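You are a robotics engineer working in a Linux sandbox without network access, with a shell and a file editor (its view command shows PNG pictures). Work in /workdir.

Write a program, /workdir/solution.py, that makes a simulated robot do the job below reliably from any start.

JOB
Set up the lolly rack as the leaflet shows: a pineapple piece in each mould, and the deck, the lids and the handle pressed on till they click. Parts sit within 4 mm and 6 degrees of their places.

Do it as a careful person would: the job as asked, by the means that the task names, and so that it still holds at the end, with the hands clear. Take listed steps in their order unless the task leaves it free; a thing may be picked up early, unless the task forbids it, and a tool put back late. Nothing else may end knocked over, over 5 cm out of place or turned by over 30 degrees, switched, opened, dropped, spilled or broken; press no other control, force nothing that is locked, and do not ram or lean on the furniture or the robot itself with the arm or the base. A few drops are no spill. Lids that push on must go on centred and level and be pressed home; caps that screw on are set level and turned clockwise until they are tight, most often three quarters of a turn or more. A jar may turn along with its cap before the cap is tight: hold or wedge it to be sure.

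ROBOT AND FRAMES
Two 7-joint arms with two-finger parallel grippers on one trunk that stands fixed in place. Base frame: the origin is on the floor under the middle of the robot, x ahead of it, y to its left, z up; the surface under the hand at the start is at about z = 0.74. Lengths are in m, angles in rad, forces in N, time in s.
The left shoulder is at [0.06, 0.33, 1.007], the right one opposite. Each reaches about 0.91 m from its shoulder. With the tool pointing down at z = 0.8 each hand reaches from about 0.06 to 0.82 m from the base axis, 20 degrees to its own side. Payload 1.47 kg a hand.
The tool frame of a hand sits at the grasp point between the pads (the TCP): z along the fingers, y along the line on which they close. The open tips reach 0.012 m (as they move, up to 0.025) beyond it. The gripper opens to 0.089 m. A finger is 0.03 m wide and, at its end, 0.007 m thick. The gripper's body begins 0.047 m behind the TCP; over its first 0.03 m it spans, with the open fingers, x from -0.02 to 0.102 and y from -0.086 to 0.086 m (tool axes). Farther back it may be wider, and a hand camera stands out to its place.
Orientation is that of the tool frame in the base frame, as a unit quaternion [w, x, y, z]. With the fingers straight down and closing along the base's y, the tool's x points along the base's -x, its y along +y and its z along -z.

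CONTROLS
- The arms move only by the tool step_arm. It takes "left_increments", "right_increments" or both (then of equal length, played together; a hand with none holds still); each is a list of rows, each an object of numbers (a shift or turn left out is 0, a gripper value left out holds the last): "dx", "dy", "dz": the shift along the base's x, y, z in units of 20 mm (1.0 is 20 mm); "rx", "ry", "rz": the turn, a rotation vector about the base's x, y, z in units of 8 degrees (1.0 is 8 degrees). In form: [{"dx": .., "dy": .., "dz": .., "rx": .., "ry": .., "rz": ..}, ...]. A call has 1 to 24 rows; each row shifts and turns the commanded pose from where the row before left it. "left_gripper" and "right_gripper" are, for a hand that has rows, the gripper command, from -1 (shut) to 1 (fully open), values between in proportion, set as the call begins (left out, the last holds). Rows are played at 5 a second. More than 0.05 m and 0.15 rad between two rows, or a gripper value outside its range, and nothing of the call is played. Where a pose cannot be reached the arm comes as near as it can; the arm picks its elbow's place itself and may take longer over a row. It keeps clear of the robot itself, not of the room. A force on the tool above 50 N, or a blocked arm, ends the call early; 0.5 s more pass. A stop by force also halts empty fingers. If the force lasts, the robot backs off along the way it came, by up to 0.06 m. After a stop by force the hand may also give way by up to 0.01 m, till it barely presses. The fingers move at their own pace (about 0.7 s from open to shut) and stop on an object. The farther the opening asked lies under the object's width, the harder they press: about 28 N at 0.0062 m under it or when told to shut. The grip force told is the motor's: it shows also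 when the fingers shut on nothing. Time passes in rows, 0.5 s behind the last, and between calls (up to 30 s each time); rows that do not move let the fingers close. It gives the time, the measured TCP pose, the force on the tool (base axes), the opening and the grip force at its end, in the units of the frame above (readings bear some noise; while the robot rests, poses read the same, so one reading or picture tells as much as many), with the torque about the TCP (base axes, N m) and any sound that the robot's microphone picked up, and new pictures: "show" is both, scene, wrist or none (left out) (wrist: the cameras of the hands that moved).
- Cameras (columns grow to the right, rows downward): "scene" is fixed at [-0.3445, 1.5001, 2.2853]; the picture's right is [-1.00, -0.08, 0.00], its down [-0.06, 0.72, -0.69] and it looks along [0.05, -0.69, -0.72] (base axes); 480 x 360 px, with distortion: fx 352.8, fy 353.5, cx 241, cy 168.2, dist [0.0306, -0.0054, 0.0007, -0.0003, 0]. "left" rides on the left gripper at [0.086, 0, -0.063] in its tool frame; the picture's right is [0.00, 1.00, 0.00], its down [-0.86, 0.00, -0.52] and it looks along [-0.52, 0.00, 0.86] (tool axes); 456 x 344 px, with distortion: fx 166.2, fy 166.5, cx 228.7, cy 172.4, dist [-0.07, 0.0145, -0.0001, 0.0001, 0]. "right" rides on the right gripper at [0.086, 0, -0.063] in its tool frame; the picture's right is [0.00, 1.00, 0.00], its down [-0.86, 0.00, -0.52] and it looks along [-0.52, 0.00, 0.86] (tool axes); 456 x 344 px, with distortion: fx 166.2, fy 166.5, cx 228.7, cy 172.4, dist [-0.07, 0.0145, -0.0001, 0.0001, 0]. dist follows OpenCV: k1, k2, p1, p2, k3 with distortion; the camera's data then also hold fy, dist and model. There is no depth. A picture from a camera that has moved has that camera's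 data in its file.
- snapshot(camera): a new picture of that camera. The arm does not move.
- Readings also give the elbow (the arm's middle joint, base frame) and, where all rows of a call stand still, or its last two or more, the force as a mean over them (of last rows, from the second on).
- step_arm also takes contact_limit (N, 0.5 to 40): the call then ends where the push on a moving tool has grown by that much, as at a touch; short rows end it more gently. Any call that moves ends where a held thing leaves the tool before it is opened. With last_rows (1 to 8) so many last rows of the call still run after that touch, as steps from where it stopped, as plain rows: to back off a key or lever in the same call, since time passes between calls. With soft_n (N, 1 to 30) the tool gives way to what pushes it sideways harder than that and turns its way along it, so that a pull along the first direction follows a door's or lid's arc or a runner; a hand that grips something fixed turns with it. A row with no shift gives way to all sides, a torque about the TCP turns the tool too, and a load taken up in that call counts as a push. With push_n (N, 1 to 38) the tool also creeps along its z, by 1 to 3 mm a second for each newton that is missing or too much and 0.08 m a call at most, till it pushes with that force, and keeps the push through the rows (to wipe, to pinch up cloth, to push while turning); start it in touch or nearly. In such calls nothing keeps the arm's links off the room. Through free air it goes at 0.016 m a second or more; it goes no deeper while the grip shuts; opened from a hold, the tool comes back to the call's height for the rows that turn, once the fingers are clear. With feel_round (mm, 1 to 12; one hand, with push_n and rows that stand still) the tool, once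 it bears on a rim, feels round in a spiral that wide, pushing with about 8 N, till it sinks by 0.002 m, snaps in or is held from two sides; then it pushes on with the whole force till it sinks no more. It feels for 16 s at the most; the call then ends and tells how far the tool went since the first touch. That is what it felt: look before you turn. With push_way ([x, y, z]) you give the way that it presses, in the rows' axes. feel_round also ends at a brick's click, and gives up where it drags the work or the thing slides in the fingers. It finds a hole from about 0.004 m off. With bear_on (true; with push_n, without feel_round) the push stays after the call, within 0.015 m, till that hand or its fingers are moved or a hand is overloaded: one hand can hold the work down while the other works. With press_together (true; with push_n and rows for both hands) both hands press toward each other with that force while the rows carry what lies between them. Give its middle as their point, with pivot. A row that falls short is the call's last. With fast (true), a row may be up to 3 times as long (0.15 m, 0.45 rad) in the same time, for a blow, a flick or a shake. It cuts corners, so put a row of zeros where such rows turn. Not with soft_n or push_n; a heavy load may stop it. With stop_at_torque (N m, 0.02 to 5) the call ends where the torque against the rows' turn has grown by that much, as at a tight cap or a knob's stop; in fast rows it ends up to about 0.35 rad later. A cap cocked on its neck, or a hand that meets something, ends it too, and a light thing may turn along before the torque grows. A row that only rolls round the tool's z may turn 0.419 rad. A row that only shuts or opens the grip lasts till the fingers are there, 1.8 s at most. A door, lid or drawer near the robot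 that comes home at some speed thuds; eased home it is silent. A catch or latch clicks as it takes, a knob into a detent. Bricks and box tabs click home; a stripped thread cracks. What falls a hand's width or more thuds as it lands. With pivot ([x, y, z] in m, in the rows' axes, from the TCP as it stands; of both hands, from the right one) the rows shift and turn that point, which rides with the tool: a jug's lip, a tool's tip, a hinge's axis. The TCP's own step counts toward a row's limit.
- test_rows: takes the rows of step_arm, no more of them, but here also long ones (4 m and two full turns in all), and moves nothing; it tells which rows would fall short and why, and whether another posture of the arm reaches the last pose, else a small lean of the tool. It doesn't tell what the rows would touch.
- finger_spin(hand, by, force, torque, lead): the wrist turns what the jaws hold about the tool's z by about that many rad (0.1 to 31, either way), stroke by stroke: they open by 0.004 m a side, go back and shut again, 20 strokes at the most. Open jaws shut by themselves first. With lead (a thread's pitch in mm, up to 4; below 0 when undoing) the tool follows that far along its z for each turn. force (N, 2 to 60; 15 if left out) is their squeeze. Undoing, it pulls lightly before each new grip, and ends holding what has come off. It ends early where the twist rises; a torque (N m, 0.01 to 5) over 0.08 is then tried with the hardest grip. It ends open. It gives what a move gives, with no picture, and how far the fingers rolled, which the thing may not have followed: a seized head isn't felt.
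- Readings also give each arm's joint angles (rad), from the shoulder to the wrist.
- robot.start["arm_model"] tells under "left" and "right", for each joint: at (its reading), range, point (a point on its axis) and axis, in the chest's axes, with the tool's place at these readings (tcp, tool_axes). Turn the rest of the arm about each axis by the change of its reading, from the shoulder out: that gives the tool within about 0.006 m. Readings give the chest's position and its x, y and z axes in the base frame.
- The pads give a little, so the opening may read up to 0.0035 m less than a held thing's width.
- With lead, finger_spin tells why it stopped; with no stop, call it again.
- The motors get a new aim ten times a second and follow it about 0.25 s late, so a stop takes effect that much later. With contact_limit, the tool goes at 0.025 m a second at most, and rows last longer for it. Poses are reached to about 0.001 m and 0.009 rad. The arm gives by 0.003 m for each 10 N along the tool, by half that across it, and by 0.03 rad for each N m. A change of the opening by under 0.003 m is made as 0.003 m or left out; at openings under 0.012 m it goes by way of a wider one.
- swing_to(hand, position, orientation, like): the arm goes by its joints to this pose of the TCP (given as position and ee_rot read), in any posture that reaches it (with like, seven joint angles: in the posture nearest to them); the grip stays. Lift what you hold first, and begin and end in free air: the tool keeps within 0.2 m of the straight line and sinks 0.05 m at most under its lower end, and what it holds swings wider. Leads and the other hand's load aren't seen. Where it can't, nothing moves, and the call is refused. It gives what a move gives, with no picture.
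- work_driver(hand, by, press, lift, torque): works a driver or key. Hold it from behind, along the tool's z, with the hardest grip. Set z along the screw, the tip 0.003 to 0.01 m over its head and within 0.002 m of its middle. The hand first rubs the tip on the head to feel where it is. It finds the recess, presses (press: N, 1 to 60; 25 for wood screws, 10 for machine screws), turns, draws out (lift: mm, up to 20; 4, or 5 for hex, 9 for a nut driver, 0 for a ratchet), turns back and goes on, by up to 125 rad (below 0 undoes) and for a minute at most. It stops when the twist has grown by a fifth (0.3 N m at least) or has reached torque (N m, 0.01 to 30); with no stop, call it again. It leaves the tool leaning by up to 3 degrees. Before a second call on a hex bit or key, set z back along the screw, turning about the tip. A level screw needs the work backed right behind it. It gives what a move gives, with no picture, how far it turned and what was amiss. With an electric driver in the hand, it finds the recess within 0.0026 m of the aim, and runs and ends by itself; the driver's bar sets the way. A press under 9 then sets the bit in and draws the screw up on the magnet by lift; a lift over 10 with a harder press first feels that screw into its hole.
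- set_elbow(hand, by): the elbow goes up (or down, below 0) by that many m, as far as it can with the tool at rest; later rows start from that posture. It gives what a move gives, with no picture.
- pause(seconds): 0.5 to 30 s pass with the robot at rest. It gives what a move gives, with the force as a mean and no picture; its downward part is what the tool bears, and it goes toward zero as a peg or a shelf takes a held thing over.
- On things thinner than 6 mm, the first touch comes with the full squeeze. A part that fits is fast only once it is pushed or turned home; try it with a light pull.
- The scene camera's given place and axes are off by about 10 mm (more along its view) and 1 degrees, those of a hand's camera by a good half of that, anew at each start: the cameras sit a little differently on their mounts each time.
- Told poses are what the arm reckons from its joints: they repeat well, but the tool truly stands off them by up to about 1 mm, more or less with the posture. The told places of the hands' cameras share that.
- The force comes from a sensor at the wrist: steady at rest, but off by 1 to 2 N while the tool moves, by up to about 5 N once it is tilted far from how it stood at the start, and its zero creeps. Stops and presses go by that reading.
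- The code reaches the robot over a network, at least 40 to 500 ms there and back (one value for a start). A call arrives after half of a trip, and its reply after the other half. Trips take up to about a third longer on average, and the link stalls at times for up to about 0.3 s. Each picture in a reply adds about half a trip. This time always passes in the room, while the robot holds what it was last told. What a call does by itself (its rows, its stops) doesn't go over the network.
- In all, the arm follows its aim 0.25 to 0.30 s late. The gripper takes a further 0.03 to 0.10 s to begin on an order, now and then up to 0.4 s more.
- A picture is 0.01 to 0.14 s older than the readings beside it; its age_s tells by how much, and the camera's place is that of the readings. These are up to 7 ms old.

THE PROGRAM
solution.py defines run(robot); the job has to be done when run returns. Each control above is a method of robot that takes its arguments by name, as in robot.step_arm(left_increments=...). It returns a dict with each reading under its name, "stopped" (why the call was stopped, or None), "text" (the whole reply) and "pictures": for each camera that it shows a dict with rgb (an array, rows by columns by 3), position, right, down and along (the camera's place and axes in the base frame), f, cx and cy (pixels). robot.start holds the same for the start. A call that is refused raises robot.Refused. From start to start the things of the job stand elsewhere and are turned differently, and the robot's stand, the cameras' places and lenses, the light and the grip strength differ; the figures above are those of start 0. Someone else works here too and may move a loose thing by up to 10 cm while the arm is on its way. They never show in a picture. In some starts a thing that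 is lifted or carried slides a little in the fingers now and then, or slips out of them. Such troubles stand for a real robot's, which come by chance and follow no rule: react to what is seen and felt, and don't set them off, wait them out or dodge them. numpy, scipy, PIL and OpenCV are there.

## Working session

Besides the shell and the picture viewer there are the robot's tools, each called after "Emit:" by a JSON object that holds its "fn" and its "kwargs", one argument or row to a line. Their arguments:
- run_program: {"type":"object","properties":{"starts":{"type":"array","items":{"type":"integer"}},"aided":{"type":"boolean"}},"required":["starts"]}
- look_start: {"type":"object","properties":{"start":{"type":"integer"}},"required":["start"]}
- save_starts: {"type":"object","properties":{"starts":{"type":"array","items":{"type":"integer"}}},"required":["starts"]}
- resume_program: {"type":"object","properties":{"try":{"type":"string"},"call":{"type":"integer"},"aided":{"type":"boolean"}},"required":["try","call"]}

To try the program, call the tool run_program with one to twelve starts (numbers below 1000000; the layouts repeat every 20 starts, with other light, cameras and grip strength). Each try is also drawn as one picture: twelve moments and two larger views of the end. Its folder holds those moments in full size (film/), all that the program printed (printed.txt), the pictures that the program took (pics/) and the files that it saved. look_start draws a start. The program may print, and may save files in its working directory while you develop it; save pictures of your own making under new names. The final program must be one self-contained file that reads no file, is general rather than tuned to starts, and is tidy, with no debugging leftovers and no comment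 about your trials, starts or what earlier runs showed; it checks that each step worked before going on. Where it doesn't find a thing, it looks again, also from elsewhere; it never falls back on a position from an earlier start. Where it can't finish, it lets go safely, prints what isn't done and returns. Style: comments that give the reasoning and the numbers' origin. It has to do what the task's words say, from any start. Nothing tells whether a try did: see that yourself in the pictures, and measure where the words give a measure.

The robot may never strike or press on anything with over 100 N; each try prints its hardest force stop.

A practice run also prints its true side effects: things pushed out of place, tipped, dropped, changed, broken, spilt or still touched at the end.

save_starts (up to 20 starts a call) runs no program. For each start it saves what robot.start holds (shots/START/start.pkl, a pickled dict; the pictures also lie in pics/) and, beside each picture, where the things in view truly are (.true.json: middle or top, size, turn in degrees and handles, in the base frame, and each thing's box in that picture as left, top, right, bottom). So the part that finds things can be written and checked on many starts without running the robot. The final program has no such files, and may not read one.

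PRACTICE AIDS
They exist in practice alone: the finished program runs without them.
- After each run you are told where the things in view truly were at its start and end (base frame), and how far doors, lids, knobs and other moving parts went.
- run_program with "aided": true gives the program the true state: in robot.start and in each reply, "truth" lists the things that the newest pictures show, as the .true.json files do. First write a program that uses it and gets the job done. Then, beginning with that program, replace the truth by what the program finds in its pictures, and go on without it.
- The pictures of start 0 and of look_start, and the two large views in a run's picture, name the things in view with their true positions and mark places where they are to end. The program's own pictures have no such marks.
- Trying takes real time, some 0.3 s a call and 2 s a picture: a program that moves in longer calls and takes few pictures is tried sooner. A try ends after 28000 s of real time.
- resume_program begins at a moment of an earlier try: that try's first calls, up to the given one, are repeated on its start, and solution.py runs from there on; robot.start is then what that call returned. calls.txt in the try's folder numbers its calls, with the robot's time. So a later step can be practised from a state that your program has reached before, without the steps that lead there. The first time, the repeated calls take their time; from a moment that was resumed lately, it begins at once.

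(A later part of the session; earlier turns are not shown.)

View /workdir/v/a.png

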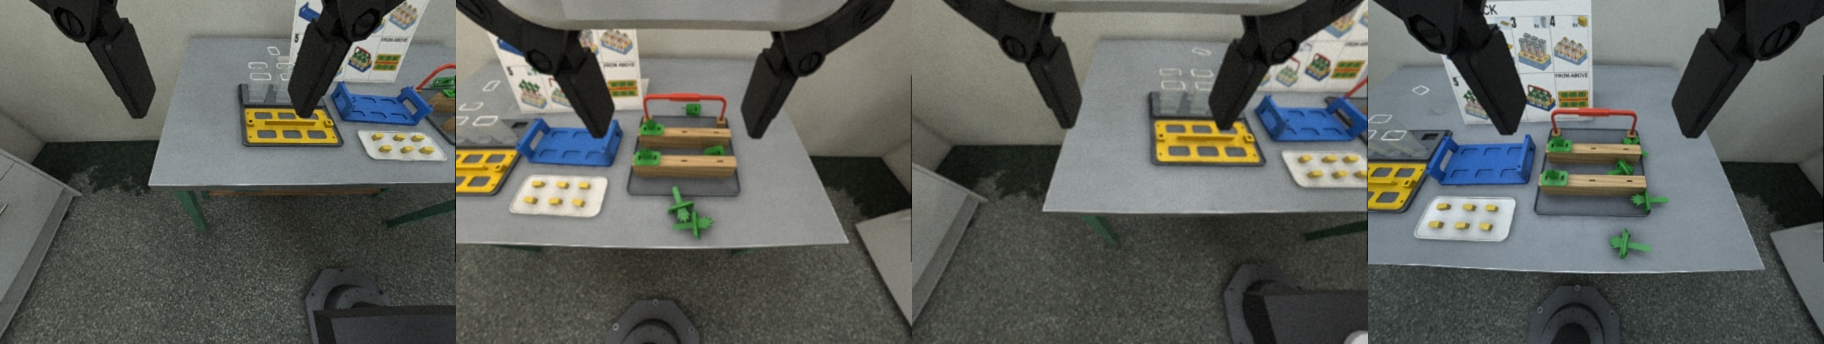

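```bash
cd /workdir && ls && wc -l src/*.py && cat build.sh
```

```text
__pycache__
build.sh
cal004.pkl
cam.py
dev.py
e1.py
e2.py
e3.py
e4.py
explib.py
m1.py
m2.py
m3.py
m4.py
m5.py
m6.py
m7.py
m8.py
mont.py
off.py
pics
runs
sheet.py
shots
show.py
solution.py
src
start0
t1.py
t2.py
t3.py
t4.py
t5.py
t6.py
v
x1.py
x2.py
x3.py
xhead.py
  169 src/a_geom.py
  179 src/b_parts.py
  321 src/c_vision.py
  191 src/d_arm.py
   92 src/e_scene.py
   69 src/f_grasp.py
   25 src/y_dev.py
 1046 total
#!/bin/bash
# build.sh            -> final solution ; build.sh dev [x.py] -> with logging (and an experiment in place of run)
cd /workdir
if [ "$1" = dev ]; then cat src/[a-y]_*.py ${2:-zdev.py} > solution.py; else cat src/[a-x]_*.py > solution.py; fi
python -m py_compile solution.py && wc -l solution.py
```

```bash
cd /workdir && cat src/a_geom.py src/b_parts.py
```

```text
import numpy as np
import cv2
from scipy import ndimage
from scipy.spatial.transform import Rotation

MM = 0.001
X, Y, Z = np.eye(3)
DEG = np.pi / 180


def turn(vector):
    return Rotation.from_rotvec(vector).as_matrix()


def turn_of(matrix):
    return Rotation.from_matrix(matrix).as_rotvec()


def unit(v):
    return v / (np.linalg.norm(v, axis=-1, keepdims=True) + 1e-12)


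def frame(place=(0, 0, 0), axes=None):
    T = np.eye(4)
    T[:3, 3] = place
    if axes is not None:
        T[:3, :3] = axes
    return T


def level(x, y, z, yaw):
    return frame((x, y, z), turn(Z * yaw))


def inv(T):
    return frame(-T[:3, :3].T @ T[:3, 3], T[:3, :3].T)


def apply(T, points):
    return np.asarray(points) @ T[:3, :3].T + T[:3, 3]


def shifted(T, by):
    return frame(T[:3, 3] + by, T[:3, :3])


def yaw_of(T):
    return np.arctan2(T[1, 0], T[0, 0])


def tilt_of(T):
    return np.arccos(np.clip(T[2, 2], -1, 1))


def apart(A, B):
    """Distance and angle between two poses."""
    return np.linalg.norm(A[:3, 3] - B[:3, 3]), np.linalg.norm(turn_of(A[:3, :3] @ B[:3, :3].T))


HALF_TURN = frame(axes=np.diag([-1.0, -1.0, 1.0]))


def twin_nearest(T, to):
    """Every part looks the same after half a turn about its z; pick the twin nearest to a pose."""
    return T if T[:3, 0] @ to[:3, 0] + T[:3, 1] @ to[:3, 1] >= 0 else T @ HALF_TURN


def rounded(length, width, radius=0.0, at=(0, 0), along=(6, 4), arc=3):
    """Outline of a rounded rectangle, anticlockwise."""
    corners = []
    for k, (sx, sy) in enumerate([(1, 1), (-1, 1), (-1, -1), (1, -1)]):
        a = (k + np.linspace(0, 1, arc + 1 if radius else 1)) * np.pi / 2
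        middle = np.array([sx * (length / 2 - radius), sy * (width / 2 - radius)])
        corners.append(middle + radius * np.c_[np.cos(a), np.sin(a)])
    ring = []
    for k in range(4):
        ring += [corners[k], np.linspace(corners[k][-1], corners[(k + 1) % 4][0], along[k % 2] + 1)[1:-1]]
    return np.vstack(ring) + at


def circle(radius, at=(0, 0), n=10):
    a = np.arange(n) * 2 * np.pi / n
    return radius * np.c_[np.cos(a), np.sin(a)] + at


def divided(corners, n):
    corners = np.asarray(corners, float)
    return np.vstack([np.linspace(a, b, n, endpoint=False) for a, b in zip(corners, np.roll(corners, -1, 0))])


def raised(ring, height, plane='xy'):
    """A flat outline in mm as points in m, in one of a part's planes."""
    order = {'xy': [0, 1, 2], 'xz': [0, 2, 1], 'yz': [2, 0, 1]}[plane]
    return np.c_[ring, np.full(len(ring), height)][:, order] * MM


class Shape:
    """A part as convex solids and flat plates, with points and tangents along its edges."""

    def __init__(self):
        self.solids, self.faces = [], []
        self.points, self.tangents = np.zeros((0, 3)), np.zeros((0, 3))

    def edges(self, starts, ends):
        self.points = np.vstack([self.points, (starts + ends) / 2])
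        self.tangents = np.vstack([self.tangents, unit(ends - starts)])

    def ring(self, ring):
        self.edges(ring, np.roll(ring, -1, 0))

    def solid(self, bottom, top, steps=0):
        self.solids.append(np.vstack([bottom, top]))
        self.ring(bottom)
        self.ring(top)
        for k in range(steps):
            self.edges(bottom + (top - bottom) * k / steps, bottom + (top - bottom) * (k + 1) / steps)
        return self

    def plate(self, rings, low, high, plane='xy', slices=3):
        for height in np.linspace(low, high, slices):
            self.faces.append([raised(ring, height, plane) for ring in rings])
        for ring in self.faces[-1] + self.faces[-slices]:
            self.ring(ring)
        return self


def box(x, y, z, T=np.eye(4)):
    """A box from its spans in mm in the frame T, as (pose of its middle, half sizes)."""
    spans = np.sort(np.array([x, y, z], float), axis=1) * MM
    return T @ frame(spans.mean(1)), (spans[:, 1] - spans[:, 0]) / 2


def placed(T, boxes):
    return [(T @ pose, half) for pose, half in boxes]


def distance(points, boxes):
    """How far each point is from the nearest box; below 0 inside one."""
    nearest = np.full(points.shape[:-1], 1.0)
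    for pose, half in boxes:
        q = np.abs((points - pose[:3, 3]) @ pose[:3, :3]) - half
        outside = np.maximum(q, 0)
        inside = np.minimum(np.maximum(np.maximum(q[..., 0], q[..., 1]), q[..., 2]), 0)
        nearest = np.minimum(nearest, np.sqrt(np.einsum('...i,...i', outside, outside)) + inside)
    return nearest


def clearance(poses, boxes, obstacles, enough=0.03):
    """For each pose of a body made of boxes, the gap to the nearest obstacle, up to `enough` and
    below 0 where they overlap. Two boxes are apart if one of 15 axes separates them."""
    middles = np.asarray(poses)[:, None] @ np.array([pose for pose, _ in boxes])
    halves = np.array([half for _, half in boxes])
    least = np.full(len(middles), enough)
    for pose, half in obstacles:
        offset = (middles[..., :3, 3] - pose[:3, 3]) @ pose[:3, :3]
        rough = np.linalg.norm(np.maximum(np.abs(offset) - half, 0), axis=-1) - np.linalg.norm(halves, axis=1)
        n, k = np.nonzero(rough < least[:, None])
        if len(n):
            own = middles[n, k, :3, :3].swapaxes(1, 2) @ pose[:3, :3]
            axes = np.hstack([np.broadcast_to(np.eye(3), own.shape), own] + [np.cross(own, e) for e in (X, Y, Z)])
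            length = np.linalg.norm(axes, axis=-1)
            gap = (np.abs(axes @ offset[n, k, :, None]) - np.abs(axes @ own.swapaxes(1, 2)) @ halves[k, :, None])
            gap = (gap[..., 0] - np.abs(axes) @ half - 1e-6) / (length + 1e-9)
            np.minimum.at(least, n, gap.max(1))
    return least


def lattice(x, y, z):
    return np.stack(np.meshgrid(x, y, z, indexing='ij'), -1).reshape(-1, 3)


# ------------------------------------------------------------------------------------------------
# The parts. Sizes are in mm, measured on calibrated close-ups of the set. In each part's frame x
# is its long way and z is up when it is in its place.
# ------------------------------------------------------------------------------------------------

TABLE = 0.74
CELLS = [(68 * i, 36 * j) for j in (1, -1) for i in (-1, 0, 1)]
DECK_SEAT = 56 * MM             # top of the base's end walls
PEG_TOP = 64 * MM
MOULD_HEIGHT = 85 * MM
RIM_SEAT = 91 * MM              # a mould's rim over the table when it stands in the rack
HOLDER_TOP = 54 * MM
HANDLE_SEAT = 57 * MM


class Part(Shape):
    """A shape with its colour, boxes that enclose it, and marks to search for it by: layers of
    (colour, height, points that have this colour, points that have not)."""

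    def __init__(self, colour):
        super().__init__()
        self.colour, self.boxes, self.marks = colour, [], []


def grid_mm(xs, ys):
    return np.array([(x, y) for x in xs for y in ys], float)


def make_deck():
    deck = Part('yellow')
    holes = [rounded(51.4, 30, 8, cell, along=(4, 2), arc=2) for cell in CELLS]
    deck.plate([rounded(240, 130, 10, along=(20, 10))] + holes, 0, 3, slices=2)
    for ring, top in [(rounded(136, 8), 21)] + [(rounded(19, 21, 3, (x, 0), (1, 1)), 15) for x in (-109, 109)]:
        deck.solids.append(np.vstack([raised(ring, 3), raised(ring, top)]))
    deck.boxes = [box((-120, 120), (-65, 65), (0, 3)), box((-68, 68), (-4, 4), (3, 21))]
    deck.boxes += [box((99 * side, 119 * side), (-11, 11), (3, 15)) for side in (-1, 1)]
    deck.marks = [('yellow', 3, grid_mm((-108, -34, 34, 108), (-58, -36, 0, 36, 58)),
                   np.vstack([CELLS, grid_mm((-90, 0, 90), (-77, 77)), grid_mm((-132, 132), (-40, 40))]))]
    return deck


def make_base():
    base = Part('blue')
    floor = rounded(240, 130, 10, along=(24, 12))
    base.solid(raised(floor, 0), raised(floor, 10))
    for side in (-1, 1):
        for y0, y1, low in [(-57.5, -35, 10), (35, 57.5, 10), (-57.5, 57.5, 39)]:
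            ring = rounded(11.4, y1 - y0, at=(112 * side, (y0 + y1) / 2), along=(1, 3 if low == 10 else 12))
            base.solid(raised(ring, low), raised(ring, 54), steps=5 if low == 10 else 1)
        for y in (-46, 46):
            base.solids.append(np.vstack([raised(circle(2.5, (112 * side, y)), 54),
                                          raised(circle(1.5, (112 * side, y)), 64)]))
        base.boxes.append(box((106 * side, 118 * side), (-58, 58), (0, 60)))
    base.boxes.append(box((-120, 120), (-65, 65), (0, 10)))
    base.marks = [('blue', 10, grid_mm((-100, -50, 0, 50, 100), (-55, 0, 55)), grid_mm((-60, 0, 60), (-80, 80))),
                  ('blue', 54, grid_mm((-112, 112), (-50, -25, 0, 25, 50)), grid_mm((-135, 135), (-30, 30)))]
    return base


def make_mould():
    """Only the white rim of a clear mould shows well; the frame is in the rim's middle."""
    mould = Part('rim')
    mould.ring(raised(rounded(52, 30, 7, along=(10, 5), arc=3), -1.5))
    mould.boxes = [box((-27, 27), (-16, 16), (-85, 0))]
    mould.marks = [('rim', 0, rounded(52, 30, 7, along=(5, 2), arc=1),
                    np.vstack([rounded(40, 18, along=(3, 1)), rounded(64, 42, along=(3, 2))]))]
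    return mould


def make_piece():
    piece = Part('yellow')
    ring = rounded(24, 12, along=(6, 4))
    piece.solid(raised(ring, 0), raised(ring, 16), steps=3)
    piece.boxes = [box((-12, 12), (-7, 7), (0, 16))]
    piece.marks = [('yellow', 14, grid_mm((-9, -3, 3, 9), (-3, 3)), rounded(46, 36, 14, along=(2, 1), arc=2))]
    return piece


def make_lid():
    """The frame is in the plate's underside, where the lid rests on a mould's rim."""
    lid = Part('green')
    plate = rounded(58, 36, 9, along=(10, 5), arc=4)
    lid.solid(raised(plate, 0), raised(plate, 3))
    lid.solid(raised(rounded(45, 24, 5), -6), raised(rounded(49, 27, 6), 0))
    a = np.linspace(np.pi, 2 * np.pi, 7)
    side = np.linspace(-6, -46, 11)[:-1]
    stick = np.vstack([np.c_[np.full(10, -6), side], np.c_[6 * np.cos(a), 6 * np.sin(a) - 46],
                       np.c_[np.full(10, 6), side[::-1]]])
    lid.solid(raised(stick, -1.2, 'xz'), raised(stick, 1.2, 'xz'))
    half = [(8, 3), (9.5, 13), (14, 24), (7.5, 22), (9, 32), (3.5, 27)]
    lid.plate([divided(half + [(0, 37)] + [(-x, z) for x, z in half[::-1]], 2)], -5, 5, 'xz', slices=6)
    lid.boxes = [box((-29, 29), (-10, 10), (0, 3)), box((-22, 22), (-18, 18), (0, 3)),
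                 box((-26.5, 26.5), (-15.5, 15.5), (0, 3)), box((-23, 23), (-12.5, 12.5), (-6, 0)),
                 box((-6, 6), (-1.3, 1.3), (-52, -6)), box((-9.5, 9.5), (-5, 5), (3, 35)),
                 box((-13, 13), (-5, 5), (16, 25))]
    return lid


def make_handle():
    """The frame is midway between the tips of the legs."""
    handle = Part('red')
    a = np.linspace(0, np.pi / 2, 5)
    for side in (-1, 1):
        rails = []
        for out in (-3.6, 3.6):
            path = np.vstack([np.c_[np.full(9, 109 + out), np.linspace(0, 76, 10)[:-1]],
                              np.c_[90 + (19 + out) * np.cos(a), 76 + (19 + out) * np.sin(a)],
                              np.c_[np.linspace(90, 39, 7)[1:], np.full(6, 95 + out)]]) * (side, 1)
            rails += [raised(path, y, 'xz') for y in (-4.9, 4.9)]
        for rail in rails:
            handle.edges(rail[:-1], rail[1:])
        handle.solids += [np.vstack([rail[k:k + 2] for rail in rails]) for k in range(len(rails[0]) - 1)]
        handle.boxes += [box((105 * side, 113 * side), (-5, 5), (0, 86)),
                         box((96 * side, 109 * side), (-5, 5), (82, 97))]
    sleeve = rounded(78, 15, along=(10, 2))
    handle.solid(raised(sleeve, 88), raised(sleeve, 101), steps=2)
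    handle.boxes += [box((-98, 98), (-5, 5), (91, 99)), box((-39, 39), (-7.5, 7.5), (88, 101))]
    handle.marks = [('red', 96, grid_mm(range(-100, 101, 20), (0,)), grid_mm((-70, 0, 70), (-25, 25)))]
    return handle


def make_holder():
    """The two slotted bars in which lids stand and the two blocks in which the handle stands."""
    holder = Part('wood')
    for side in (-1, 1):
        bar = rounded(234, 28, at=(0, 45 * side), along=(20, 3))
        block = rounded(25, 25, at=(110 * side, 125), along=(3, 3))
        holder.solid(raised(bar, 4), raised(bar, 54), steps=4).solid(raised(block, 4), raised(block, 27), steps=2)
        holder.boxes += [box((-117, 117), (31 * side, 59 * side), (0, 54)),
                         box((97 * side, 123 * side), (112, 138), (0, 27))]
    holder.boxes.append(box((-135, 135), (-92, 152), (-10, 4)))
    along = (-110, -41, 0, 41, 110)
    holder.marks = [('wood', 54, grid_mm(along, (-53, -37, 37, 53)),
                     np.vstack([grid_mm(along, (-85, 0, 85)), grid_mm((-135, 135), (-45, 45))])),
                    ('wood', 27, grid_mm((-118, -102, 102, 118), (125,)), grid_mm((-60, 60), (125,)))]
    return holder


def make_leaflet():
    """An A3 sheet that leans back by 30 degrees on a prop; it is known by its coloured drawings."""
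    leaflet = Part(None)
    lean = frame((0, 0, 0.0045), turn(-X * 30 * DEG))
    leaflet.boxes = [box((-212, 212), (0, 5), (0, 303), lean), box((-212, 212), (75, 170), (0, 125))]
    drawings = [('blue', 185, (-175, -150, -125), (-200, -102)), ('blue', 165, (-70, -51, -30), (0, 102)),
                ('yellow', 211, (-70, -51, -30), (-102, 0)), ('green', 86, (-165, -154, 35, 60), (-102, 0)),
                ('green', 79, (127, 152, 176), (95, 205)), ('green', 51, (127, 152, 176), (95, 205)),
                ('yellow', 90, (115, 140, 165, 190), (95,)), ('yellow', 42, (115, 140, 165, 190), (0,)),
                ('blue', 55, (12, 80, 90), (-5, 102))]
    for colour, up, on, off in drawings:
        _, back, height = apply(lean, Z * up * MM) / MM
        leaflet.marks.append((colour, height, grid_mm(on, (back,)), grid_mm(off, (back,))))
    return leaflet


DECK, BASE, MOULD, PIECE = make_deck(), make_base(), make_mould(), make_piece()
LID, HANDLE, HOLDER, LEAFLET = make_lid(), make_handle(), make_holder(), make_leaflet()

OPEN = 0.0888


def tip_reach(gap):
    """The fingers swing on 55 mm links, so their tips lie 12 mm (open) to 25 mm past the TCP."""
    return np.sqrt(0.055 ** 2 - (gap / 2 - 0.009) ** 2) - 0.030


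def gripper_boxes(gap):
    """The gripper in its tool frame: fingers and links first, then palm, body and camera."""
    pad, tip = gap / 2 / MM, tip_reach(gap) / MM
    boxes = []
    for s in (-1, 1):
        boxes += [box((-16, 16), (s * pad, s * (pad + 7)), (tip - 9, tip)),
                  box((-16, 16), (s * pad, s * (pad + 13)), (tip - 40, tip - 9)),
                  box((-15, 15), (s * (pad + 2), s * (pad + 24)), (tip - 54, tip - 35)),
                  box((-15, 15), (s * (pad + 4), s * (pad + 36)), (tip - 72, tip - 48)),
                  box((-15, 15), (s * 20, s * max(60, pad + 41)), (-100, tip - 68))]
    return boxes + [box((-20, 27), (-54, 54), (-80, -47)), box((-38, 38), (-52, 52), (-290, -72)),
                    box((68, 102), (-24, 24), (-100, -47))]
```

```bash
cd /workdir && cat src/c_vision.py
```

```text
# ------------------------------------------------------------------------------------------------
# Seeing
# ------------------------------------------------------------------------------------------------

# Mixes of red, green and blue that are about 0 on grey and high on the part, to locate edges by.
CONTRAST = {'yellow': (.5, .5, -1), 'green': (-.5, 1, -.5), 'blue': (-.5, -.5, 1), 'red': (1, -1.3, .3),
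            'wood': (1, 0, -1), 'rim': (0, 0, 1)}


def sample(image, pixels, outside=0):
    """Interpolated values of an image at any array of pixel positions."""
    flat = np.ascontiguousarray(pixels.reshape(-1, 2), np.float32)
    rows = np.resize(flat, (len(flat) // 1024 + 1, 1024, 2))
    values = cv2.remap(image, rows, None, cv2.INTER_LINEAR, borderValue=outside)
    return values.ravel()[:len(flat)].reshape(pixels.shape[:-1])


def ramp(value, low, high):
    return np.clip((value - low) / (high - low), 0, 1)


class View:
    """One picture of a hand's camera, with what the robot and the known things hide in it."""
    ray_tables = {}

    def __init__(self, picture, hand, robot_boxes):
        self.hand, self.tool, self.robot_boxes = hand, hand.pose, robot_boxes
        u, _, v = np.linalg.svd(np.c_[picture['right'], picture['down'], picture['along']])
        self.told = frame(picture['position'], u @ v)
        self.focal = np.array([picture['f'], picture.get('fy', picture['f'])])
        self.centre = np.array([picture['cx'], picture['cy']]) - 0.5      # told from the pixels' corners
        self.dist = np.array(picture.get('dist', np.zeros(5)), float)
        rgb = np.asarray(picture['rgb'], np.float32)
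        self.height, self.width = rgb.shape[:2]
        # The table is grey and fills most of the view, so its pixels tell the colour cast.
        few = rgb[::4, ::4].reshape(-1, 3)
        grey = few[(np.ptp(few, axis=1) < 0.2 * few.max(1)) & (few.min(1) > 70) & (few.max(1) < 235)]
        cast = np.median(grey / grey.mean(1, keepdims=True), axis=0) if len(grey) > 200 else 1
        self.rgb = (rgb / cast).astype(np.float32)
        self.maps, self.depth = {}, None

    @property
    def pose(self):
        return self.told @ self.hand.mount_fix

    def project(self, points, pose=None):
        pose = self.pose if pose is None else pose
        q = (points - pose[:3, 3]) @ pose[:3, :3]
        ahead = np.maximum(q[..., 2], 0.4 * np.hypot(q[..., 0], q[..., 1]) + 1e-6)
        x, y = q[..., 0] / ahead, q[..., 1] / ahead
        k1, k2, p1, p2, k3 = self.dist
        r2 = x * x + y * y
        radial = 1 + r2 * (k1 + r2 * (k2 + r2 * k3))
        return np.stack([x * radial + 2 * p1 * x * y + p2 * (r2 + 2 * x * x),
                         y * radial + 2 * p2 * x * y + p1 * (r2 + 2 * y * y)], -1) * self.focal + self.centre

    def rays(self):
        key = (self.width, *self.focal, *self.centre, *self.dist)
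        if key not in self.ray_tables:
            pixels = np.dstack(np.meshgrid(np.arange(self.width), np.arange(self.height))).astype(float)
            flat = cv2.undistortPoints(((pixels - self.centre) / self.focal).reshape(-1, 1, 2), np.eye(3), self.dist)
            self.ray_tables[key] = unit(np.c_[flat[:, 0], np.ones(len(flat))]).astype(np.float32)
        return self.ray_tables[key]

    def hide(self, boxes=()):
        """Note for each pixel how far off the first box is, the robot's own included."""
        rays, depth = self.rays(), np.full(self.width * self.height, 9, np.float32)
        for pose, half in self.robot_boxes + list(boxes):
            local = inv(pose) @ self.pose
            start, size = local[:3, 3], np.linalg.norm(half)
            if (np.abs(start) < half + 0.004).all():
                continue
            # Only rays that meet the ball around the box can meet the box.
            along = rays @ (-local[:3, :3].T @ start).astype(np.float32)
            some = np.flatnonzero(along > np.sqrt(start @ start - size ** 2) if start @ start > size ** 2 else along < 9)
            slope = 1 / (local[:3, :3] @ rays[some].T + 1e-9)
            a, b = (-half - start)[:, None] * slope, (half - start)[:, None] * slope
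            enter, leave = np.minimum(a, b).max(0), np.maximum(a, b).min(0)
            depth[some] = np.minimum(depth[some], np.where((enter < leave) & (enter > 0), enter, 9))
        self.depth = cv2.erode(depth.reshape(self.height, self.width), np.ones((5, 5), np.uint8))
        self.depth[:2] = self.depth[-2:] = self.depth[:, :2] = self.depth[:, -2:] = 0
        return self

    def sees(self, points, pixels=None, slack=0.004):
        pixels = self.project(points) if pixels is None else pixels
        return np.linalg.norm(points - self.pose[:3, 3], axis=-1) < sample(self.depth, np.round(pixels)) + slack

    def colour(self, name):
        """How surely each pixel has this colour, 0 to 1. Ratios make it independent of the light;
        the ramps lie midway between the parts' colours and those of table, trays and wood."""
        if name not in self.maps:
            r, g, b = cv2.split(cv2.GaussianBlur(self.rgb, (0, 0), 0.5))
            hue = (g - b) / np.maximum(r - b, 1)                # red 0.1, wood 0.55, yellow 0.8
            if name == 'green':
                share = ramp((g - np.maximum(r, b)) / (g + 25), 0.07, 0.19)
            elif name == 'blue':
                share = ramp((b - np.maximum(r, 0.8 * g)) / (b + 25), 0.13, 0.25)
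            elif name == 'yellow':
                share = ramp((np.minimum(r, g) - b) / (r + 25), 0.2, 0.34) * ramp(hue, 0.58, 0.66) * ramp(r - 0.8 * g, 0, 10)
            elif name == 'red':
                share = ramp((r - g) / (r + 25), 0.22, 0.38) * ramp(-hue, -0.42, -0.3)
            elif name == 'wood':
                share = ramp((r - b) / (r + 25), 0.1, 0.22) * ramp(hue, 0.3, 0.4) * ramp(-hue, -0.74, -0.66)
            else:
                pale = np.minimum(np.minimum(r, g), b)
                around = cv2.morphologyEx(pale, cv2.MORPH_OPEN, cv2.getStructuringElement(cv2.MORPH_ELLIPSE, (9, 9)))
                share = ramp((pale - around) / (pale + 25), 0.04, 0.14) * ramp(pale, 90, 130)
            self.maps[name] = share.astype(np.float32)
        return self.maps[name]

    def contrast(self, name):
        if (name, 'edge') not in self.maps:
            self.maps[name, 'edge'] = self.rgb @ np.array(CONTRAST[name], np.float32)
        return self.maps[name, 'edge']

    def silhouette(self, part, T, fine=1):
        """The part's mask, `fine` times finer than the picture, and the pixel of its corner."""
        solids = [self.project(apply(T, solid)) for solid in part.solids]
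        faces = [[self.project(apply(T, ring)) for ring in face] for face in part.faces]
        every = np.vstack(solids + [face[0] for face in faces])
        size = np.array([self.width, self.height])
        corner = np.clip(np.floor(every.min(0)) - 4, 0, size - 1).astype(int)
        span = np.clip(np.ceil(every.max(0)) + 5, 1, size).astype(int) - corner
        mask = np.zeros(np.maximum(span[::-1], 1) * fine, np.uint8)

        def sixteenths(pixels):
            return np.round((pixels - corner + 0.5) * fine * 16 - 8).astype(np.int32)
        for solid in solids:
            cv2.fillConvexPoly(mask, cv2.convexHull(sixteenths(solid)), 1, shift=4)
        for face in faces:
            cv2.fillPoly(mask, [sixteenths(ring) for ring in face], 1, shift=4)
        return mask, corner

    def outline(self, part, T):
        """Those edge points of the part that show as its outline: indices, pixels, outward normals."""
        points = apply(T, part.points)
        pixels = self.project(points)
        along = unit(self.project(points + 1e-4 * part.tangents @ T[:3, :3].T) - pixels)
        normals = along[:, ::-1] * (1, -1)
        shown = self.sees(points, pixels)
        if part.solids and shown.any():
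            mask, corner = self.silhouette(part, T, 4)

            def inside(step):
                return sample(mask, np.round((pixels + step * normals - corner + 0.5) * 4 - 0.5)).astype(int)
            outward = inside(-0.4) - inside(0.4)
            normals = normals * outward[:, None]
            shown &= (outward != 0) & (inside(2) == 0) & (inside(-1.2) == 1)
        return np.flatnonzero(shown), pixels[shown], normals[shown]

    def edges(self, part, T, reach):
        """Look across the expected outline for the real one. Gives the points' indices, the
        pixels found, the normals, and how many points should have shown."""
        index, pixels, normals = self.outline(part, T)
        steps = np.arange(-reach - 3, reach + 3.01, 0.5)
        across = pixels[:, None] + steps[:, None] * normals[:, None]
        profile, share = sample(self.contrast(part.colour), across), sample(self.colour(part.colour), across)
        if part.colour == 'rim':
            strength = profile[:, 5:-5] - (profile[:, :-10] + profile[:, 10:]) / 2
            likely = share[:, 5:-5] > 0.4
        else:
            strength = profile[:, 3:-7] - profile[:, 7:-3]
            likely = (np.maximum(share[:, 1:-9], share[:, 3:-7]) > 0.5) & (share[:, 10:] < 0.5)
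        steps = steps[5:-5]
        before, peak, after = strength[:, :-2], strength[:, 1:-1], strength[:, 2:]
        score = peak * np.exp(-0.5 * (steps[1:-1] / reach) ** 2)
        score *= likely[:, 1:-1] & (peak >= before) & (peak >= after) & (peak > 6)
        rows, best = np.arange(len(index)), score.argmax(1)
        a, b, c = before[rows, best], peak[rows, best], after[rows, best]
        offset = steps[1:-1][best] + 0.25 * (a - c) / np.minimum(a - 2 * b + c, -1e-3)
        found = score[rows, best] > 0
        return index[found], (pixels + offset[:, None] * normals)[found], normals[found], len(index)


def small_move(x):
    return frame(x[:3], turn(x[3:6]))


def spread(x, y, z, rx, ry, rz):
    """How far a pose may be off along (mm) and about (degrees) its own axes."""
    return np.array([x * MM, y * MM, z * MM, rx * DEG, ry * DEG, rz * DEG])


ANY = spread(20, 20, 20, 20, 20, 20)
RESTING = spread(20, 20, 1, 0.3, 0.3, 15)
MOUNT = spread(7, 7, 10, 0.7, 0.7, 0.7)       # as the robot's data sheet gives it


class Fit:
    """A part's pose, the share of its expected outline that was found there, and the count."""

    def __init__(self, pose, support, count):
        self.pose, self.support, self.count = pose, support, count

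    def good(self, support=0.6, count=20):
        return self.support >= support and self.count >= count


def fit_together(views, items, reaches=(6, 4, 3, 2, 2), calibrate=None):
    """Move each (part, pose, spread) till its outline lies on the edges in the views. With
    `calibrate`, the true mount of that hand's camera is found along with the poses."""
    sigma = np.concatenate([item[2] for item in items] + [MOUNT] * bool(calibrate))
    x = np.zeros(len(sigma))
    if calibrate:
        x[-6:] = np.r_[calibrate.mount_fix[:3, 3], turn_of(calibrate.mount_fix[:3, :3])]

    def pose(k):
        return items[k][1] @ small_move(x[6 * k:6 * k + 6])

    def misses(k, view, index, pixels, normals):
        points = apply(pose(k), items[k][0].points[index])
        return ((view.project(points) - pixels) * normals).sum(1)

    for reach in reaches:
        found = [(k, view, view.edges(items[k][0], pose(k), reach)) for k in range(len(items)) for view in views]
        tolerated = max(0.35, reach / 4)
        for _ in range(3):
            normal, pull = np.diag(1 / sigma ** 2), -x / sigma ** 2
            for k, view, (index, pixels, normals, _) in found:
                if not len(index):
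                    continue
                miss, points = misses(k, view, index, pixels, normals), items[k][0].points[index]
                world = apply(pose(k), points)
                # Change of each miss with a shift of its point along the base's axes.
                slope = np.stack([((view.project(world + 1e-5 * axis) - pixels) * normals).sum(1) - miss
                                  for axis in (X, Y, Z)], 1) / 1e-5
                jacobian = np.zeros((len(miss), len(x)))
                own = slope @ pose(k)[:3, :3]
                jacobian[:, 6 * k:6 * k + 6] = np.c_[slope @ items[k][1][:3, :3], np.cross(points, own)]
                if calibrate:
                    seen = slope @ view.pose[:3, :3]
                    jacobian[:, -6:] = -np.c_[seen, np.cross(apply(inv(view.pose), world), seen)]
                # Neighbouring edge points err alike, so each counts as if it were 1 px unsure.
                weight = 1 / (1 + (miss / tolerated) ** 2)
                normal += jacobian.T @ (jacobian * weight[:, None])
                pull -= jacobian.T @ (miss * weight)
            x += np.linalg.solve(normal, pull)
            if calibrate:
                calibrate.mount_fix = small_move(x[-6:])
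    hits, expected = np.zeros((2, len(items)))
    for k, view, (index, pixels, normals, shown) in found:
        hits[k] += (np.abs(misses(k, view, index, pixels, normals)) < 1).sum()
        expected[k] += shown
    return [Fit(pose(k), hits[k] / max(expected[k], 1), int(hits[k])) for k in range(len(items))]


def fit(views, part, T, unsure=RESTING, reaches=(6, 4, 3, 2, 2)):
    return fit_together(views, [(part, T, unsure)], reaches)[0]


WORKSPACE = ((0.15, 1.05), (-0.65, 0.9))


def search(views, part, z, area=WORKSPACE, cell=0.003, yaws=np.arange(-180, 0, 6), least=0.45, most=1, spacing=0.03):
    """Level poses of a part at height z, best first: its marks are slid over maps of the table
    that hold, for each colour and height, how well the views agree on that colour there."""
    margin = int(max(np.linalg.norm(np.vstack(m[2:]), axis=1).max() for m in part.marks) * MM / cell) + 2
    xs, ys = (np.arange(low - margin * cell, high + margin * cell, cell) for low, high in area)
    layers = []
    for colour, height, on, off in part.marks:
        points = lattice(xs, ys, [z + height * MM])
        total, count = np.zeros((2, len(points)), np.float32)
        for view in views:
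            pixels = view.project(points)
            seen = view.sees(points, pixels)
            total += seen * sample(view.colour(colour), pixels)
            count += seen
        layer = (total / np.maximum(count, 1)).reshape(len(xs), len(ys))
        if colour == 'rim':
            layer = cv2.dilate(layer, np.ones((3, 3), np.uint8))
        layers.append(cv2.GaussianBlur(layer, (0, 0), 0.7))
    shape = len(xs) - 2 * margin, len(ys) - 2 * margin
    best, best_yaw = np.full(shape, -1, np.float32), np.zeros(shape)
    counts = [sum(len(mark[k]) for mark in part.marks) for k in (2, 3)]
    for yaw in yaws * DEG:
        score = np.zeros(shape, np.float32)
        for layer, (_, _, on, off) in zip(layers, part.marks):
            for points, weight in ((on, 1 / counts[0]), (off, -1 / counts[1])):
                for i, j in np.round(points @ turn(Z * yaw)[:2, :2].T * MM / cell).astype(int) + margin:
                    score += np.float32(weight) * layer[i:i + shape[0], j:j + shape[1]]
        best_yaw[score > best] = yaw
        best = np.maximum(best, score)
    poses = []
    while len(poses) < most and best.max() > least:
        i, j = np.unravel_index(best.argmax(), shape)
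        poses.append(level(xs[i + margin], ys[j + margin], z, best_yaw[i, j]))
        cv2.circle(best, (int(j), int(i)), int(spacing / cell), -1, -1)
    return poses


def around(T, radius):
    return tuple((T[k, 3] - radius, T[k, 3] + radius) for k in (0, 1))


def hull(views, colour, low, high, cell, grow=0):
    """Which cells of a block of space have the colour in every view that sees them, two at least."""
    spans = [np.arange(a, b, cell) for a, b in zip(low, high)]
    points = lattice(*spans)
    alive, count = np.arange(len(points)), np.zeros(len(points), int)
    for view in views:
        pixels = view.project(points[alive])
        share = cv2.dilate(view.colour(colour), np.ones((2 * grow + 1,) * 2, np.uint8))
        seen = view.sees(points[alive], pixels, slack=0)
        count[alive] += seen
        alive = alive[~seen | (sample(share, pixels) > 0.3)]
    filled = np.zeros(len(points), bool)
    filled[alive] = count[alive] >= max(2, len(views) // 3)
    return filled.reshape([len(span) for span in spans])


def clumps(views, colour, area, known=(), least=12, top=0.1):
    """The middles of the lumps of a colour that the known boxes do not account for, largest first."""
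    low, cell = np.array([area[0][0], area[1][0], TABLE + 0.004]), 0.005
    filled = hull(views, colour, low, (area[0][1], area[1][1], TABLE + top), cell, grow=1)
    cells = np.argwhere(filled)
    filled[tuple(cells[distance(low + cells * cell, known) < 0.012].T)] = False
    labels, count = ndimage.label(ndimage.binary_dilation(filled))
    groups = sorted((np.argwhere(filled & (labels == k + 1)) for k in range(count)), key=len, reverse=True)
    return [low + cell * group.mean(0) for group in groups if len(group) >= least]
```

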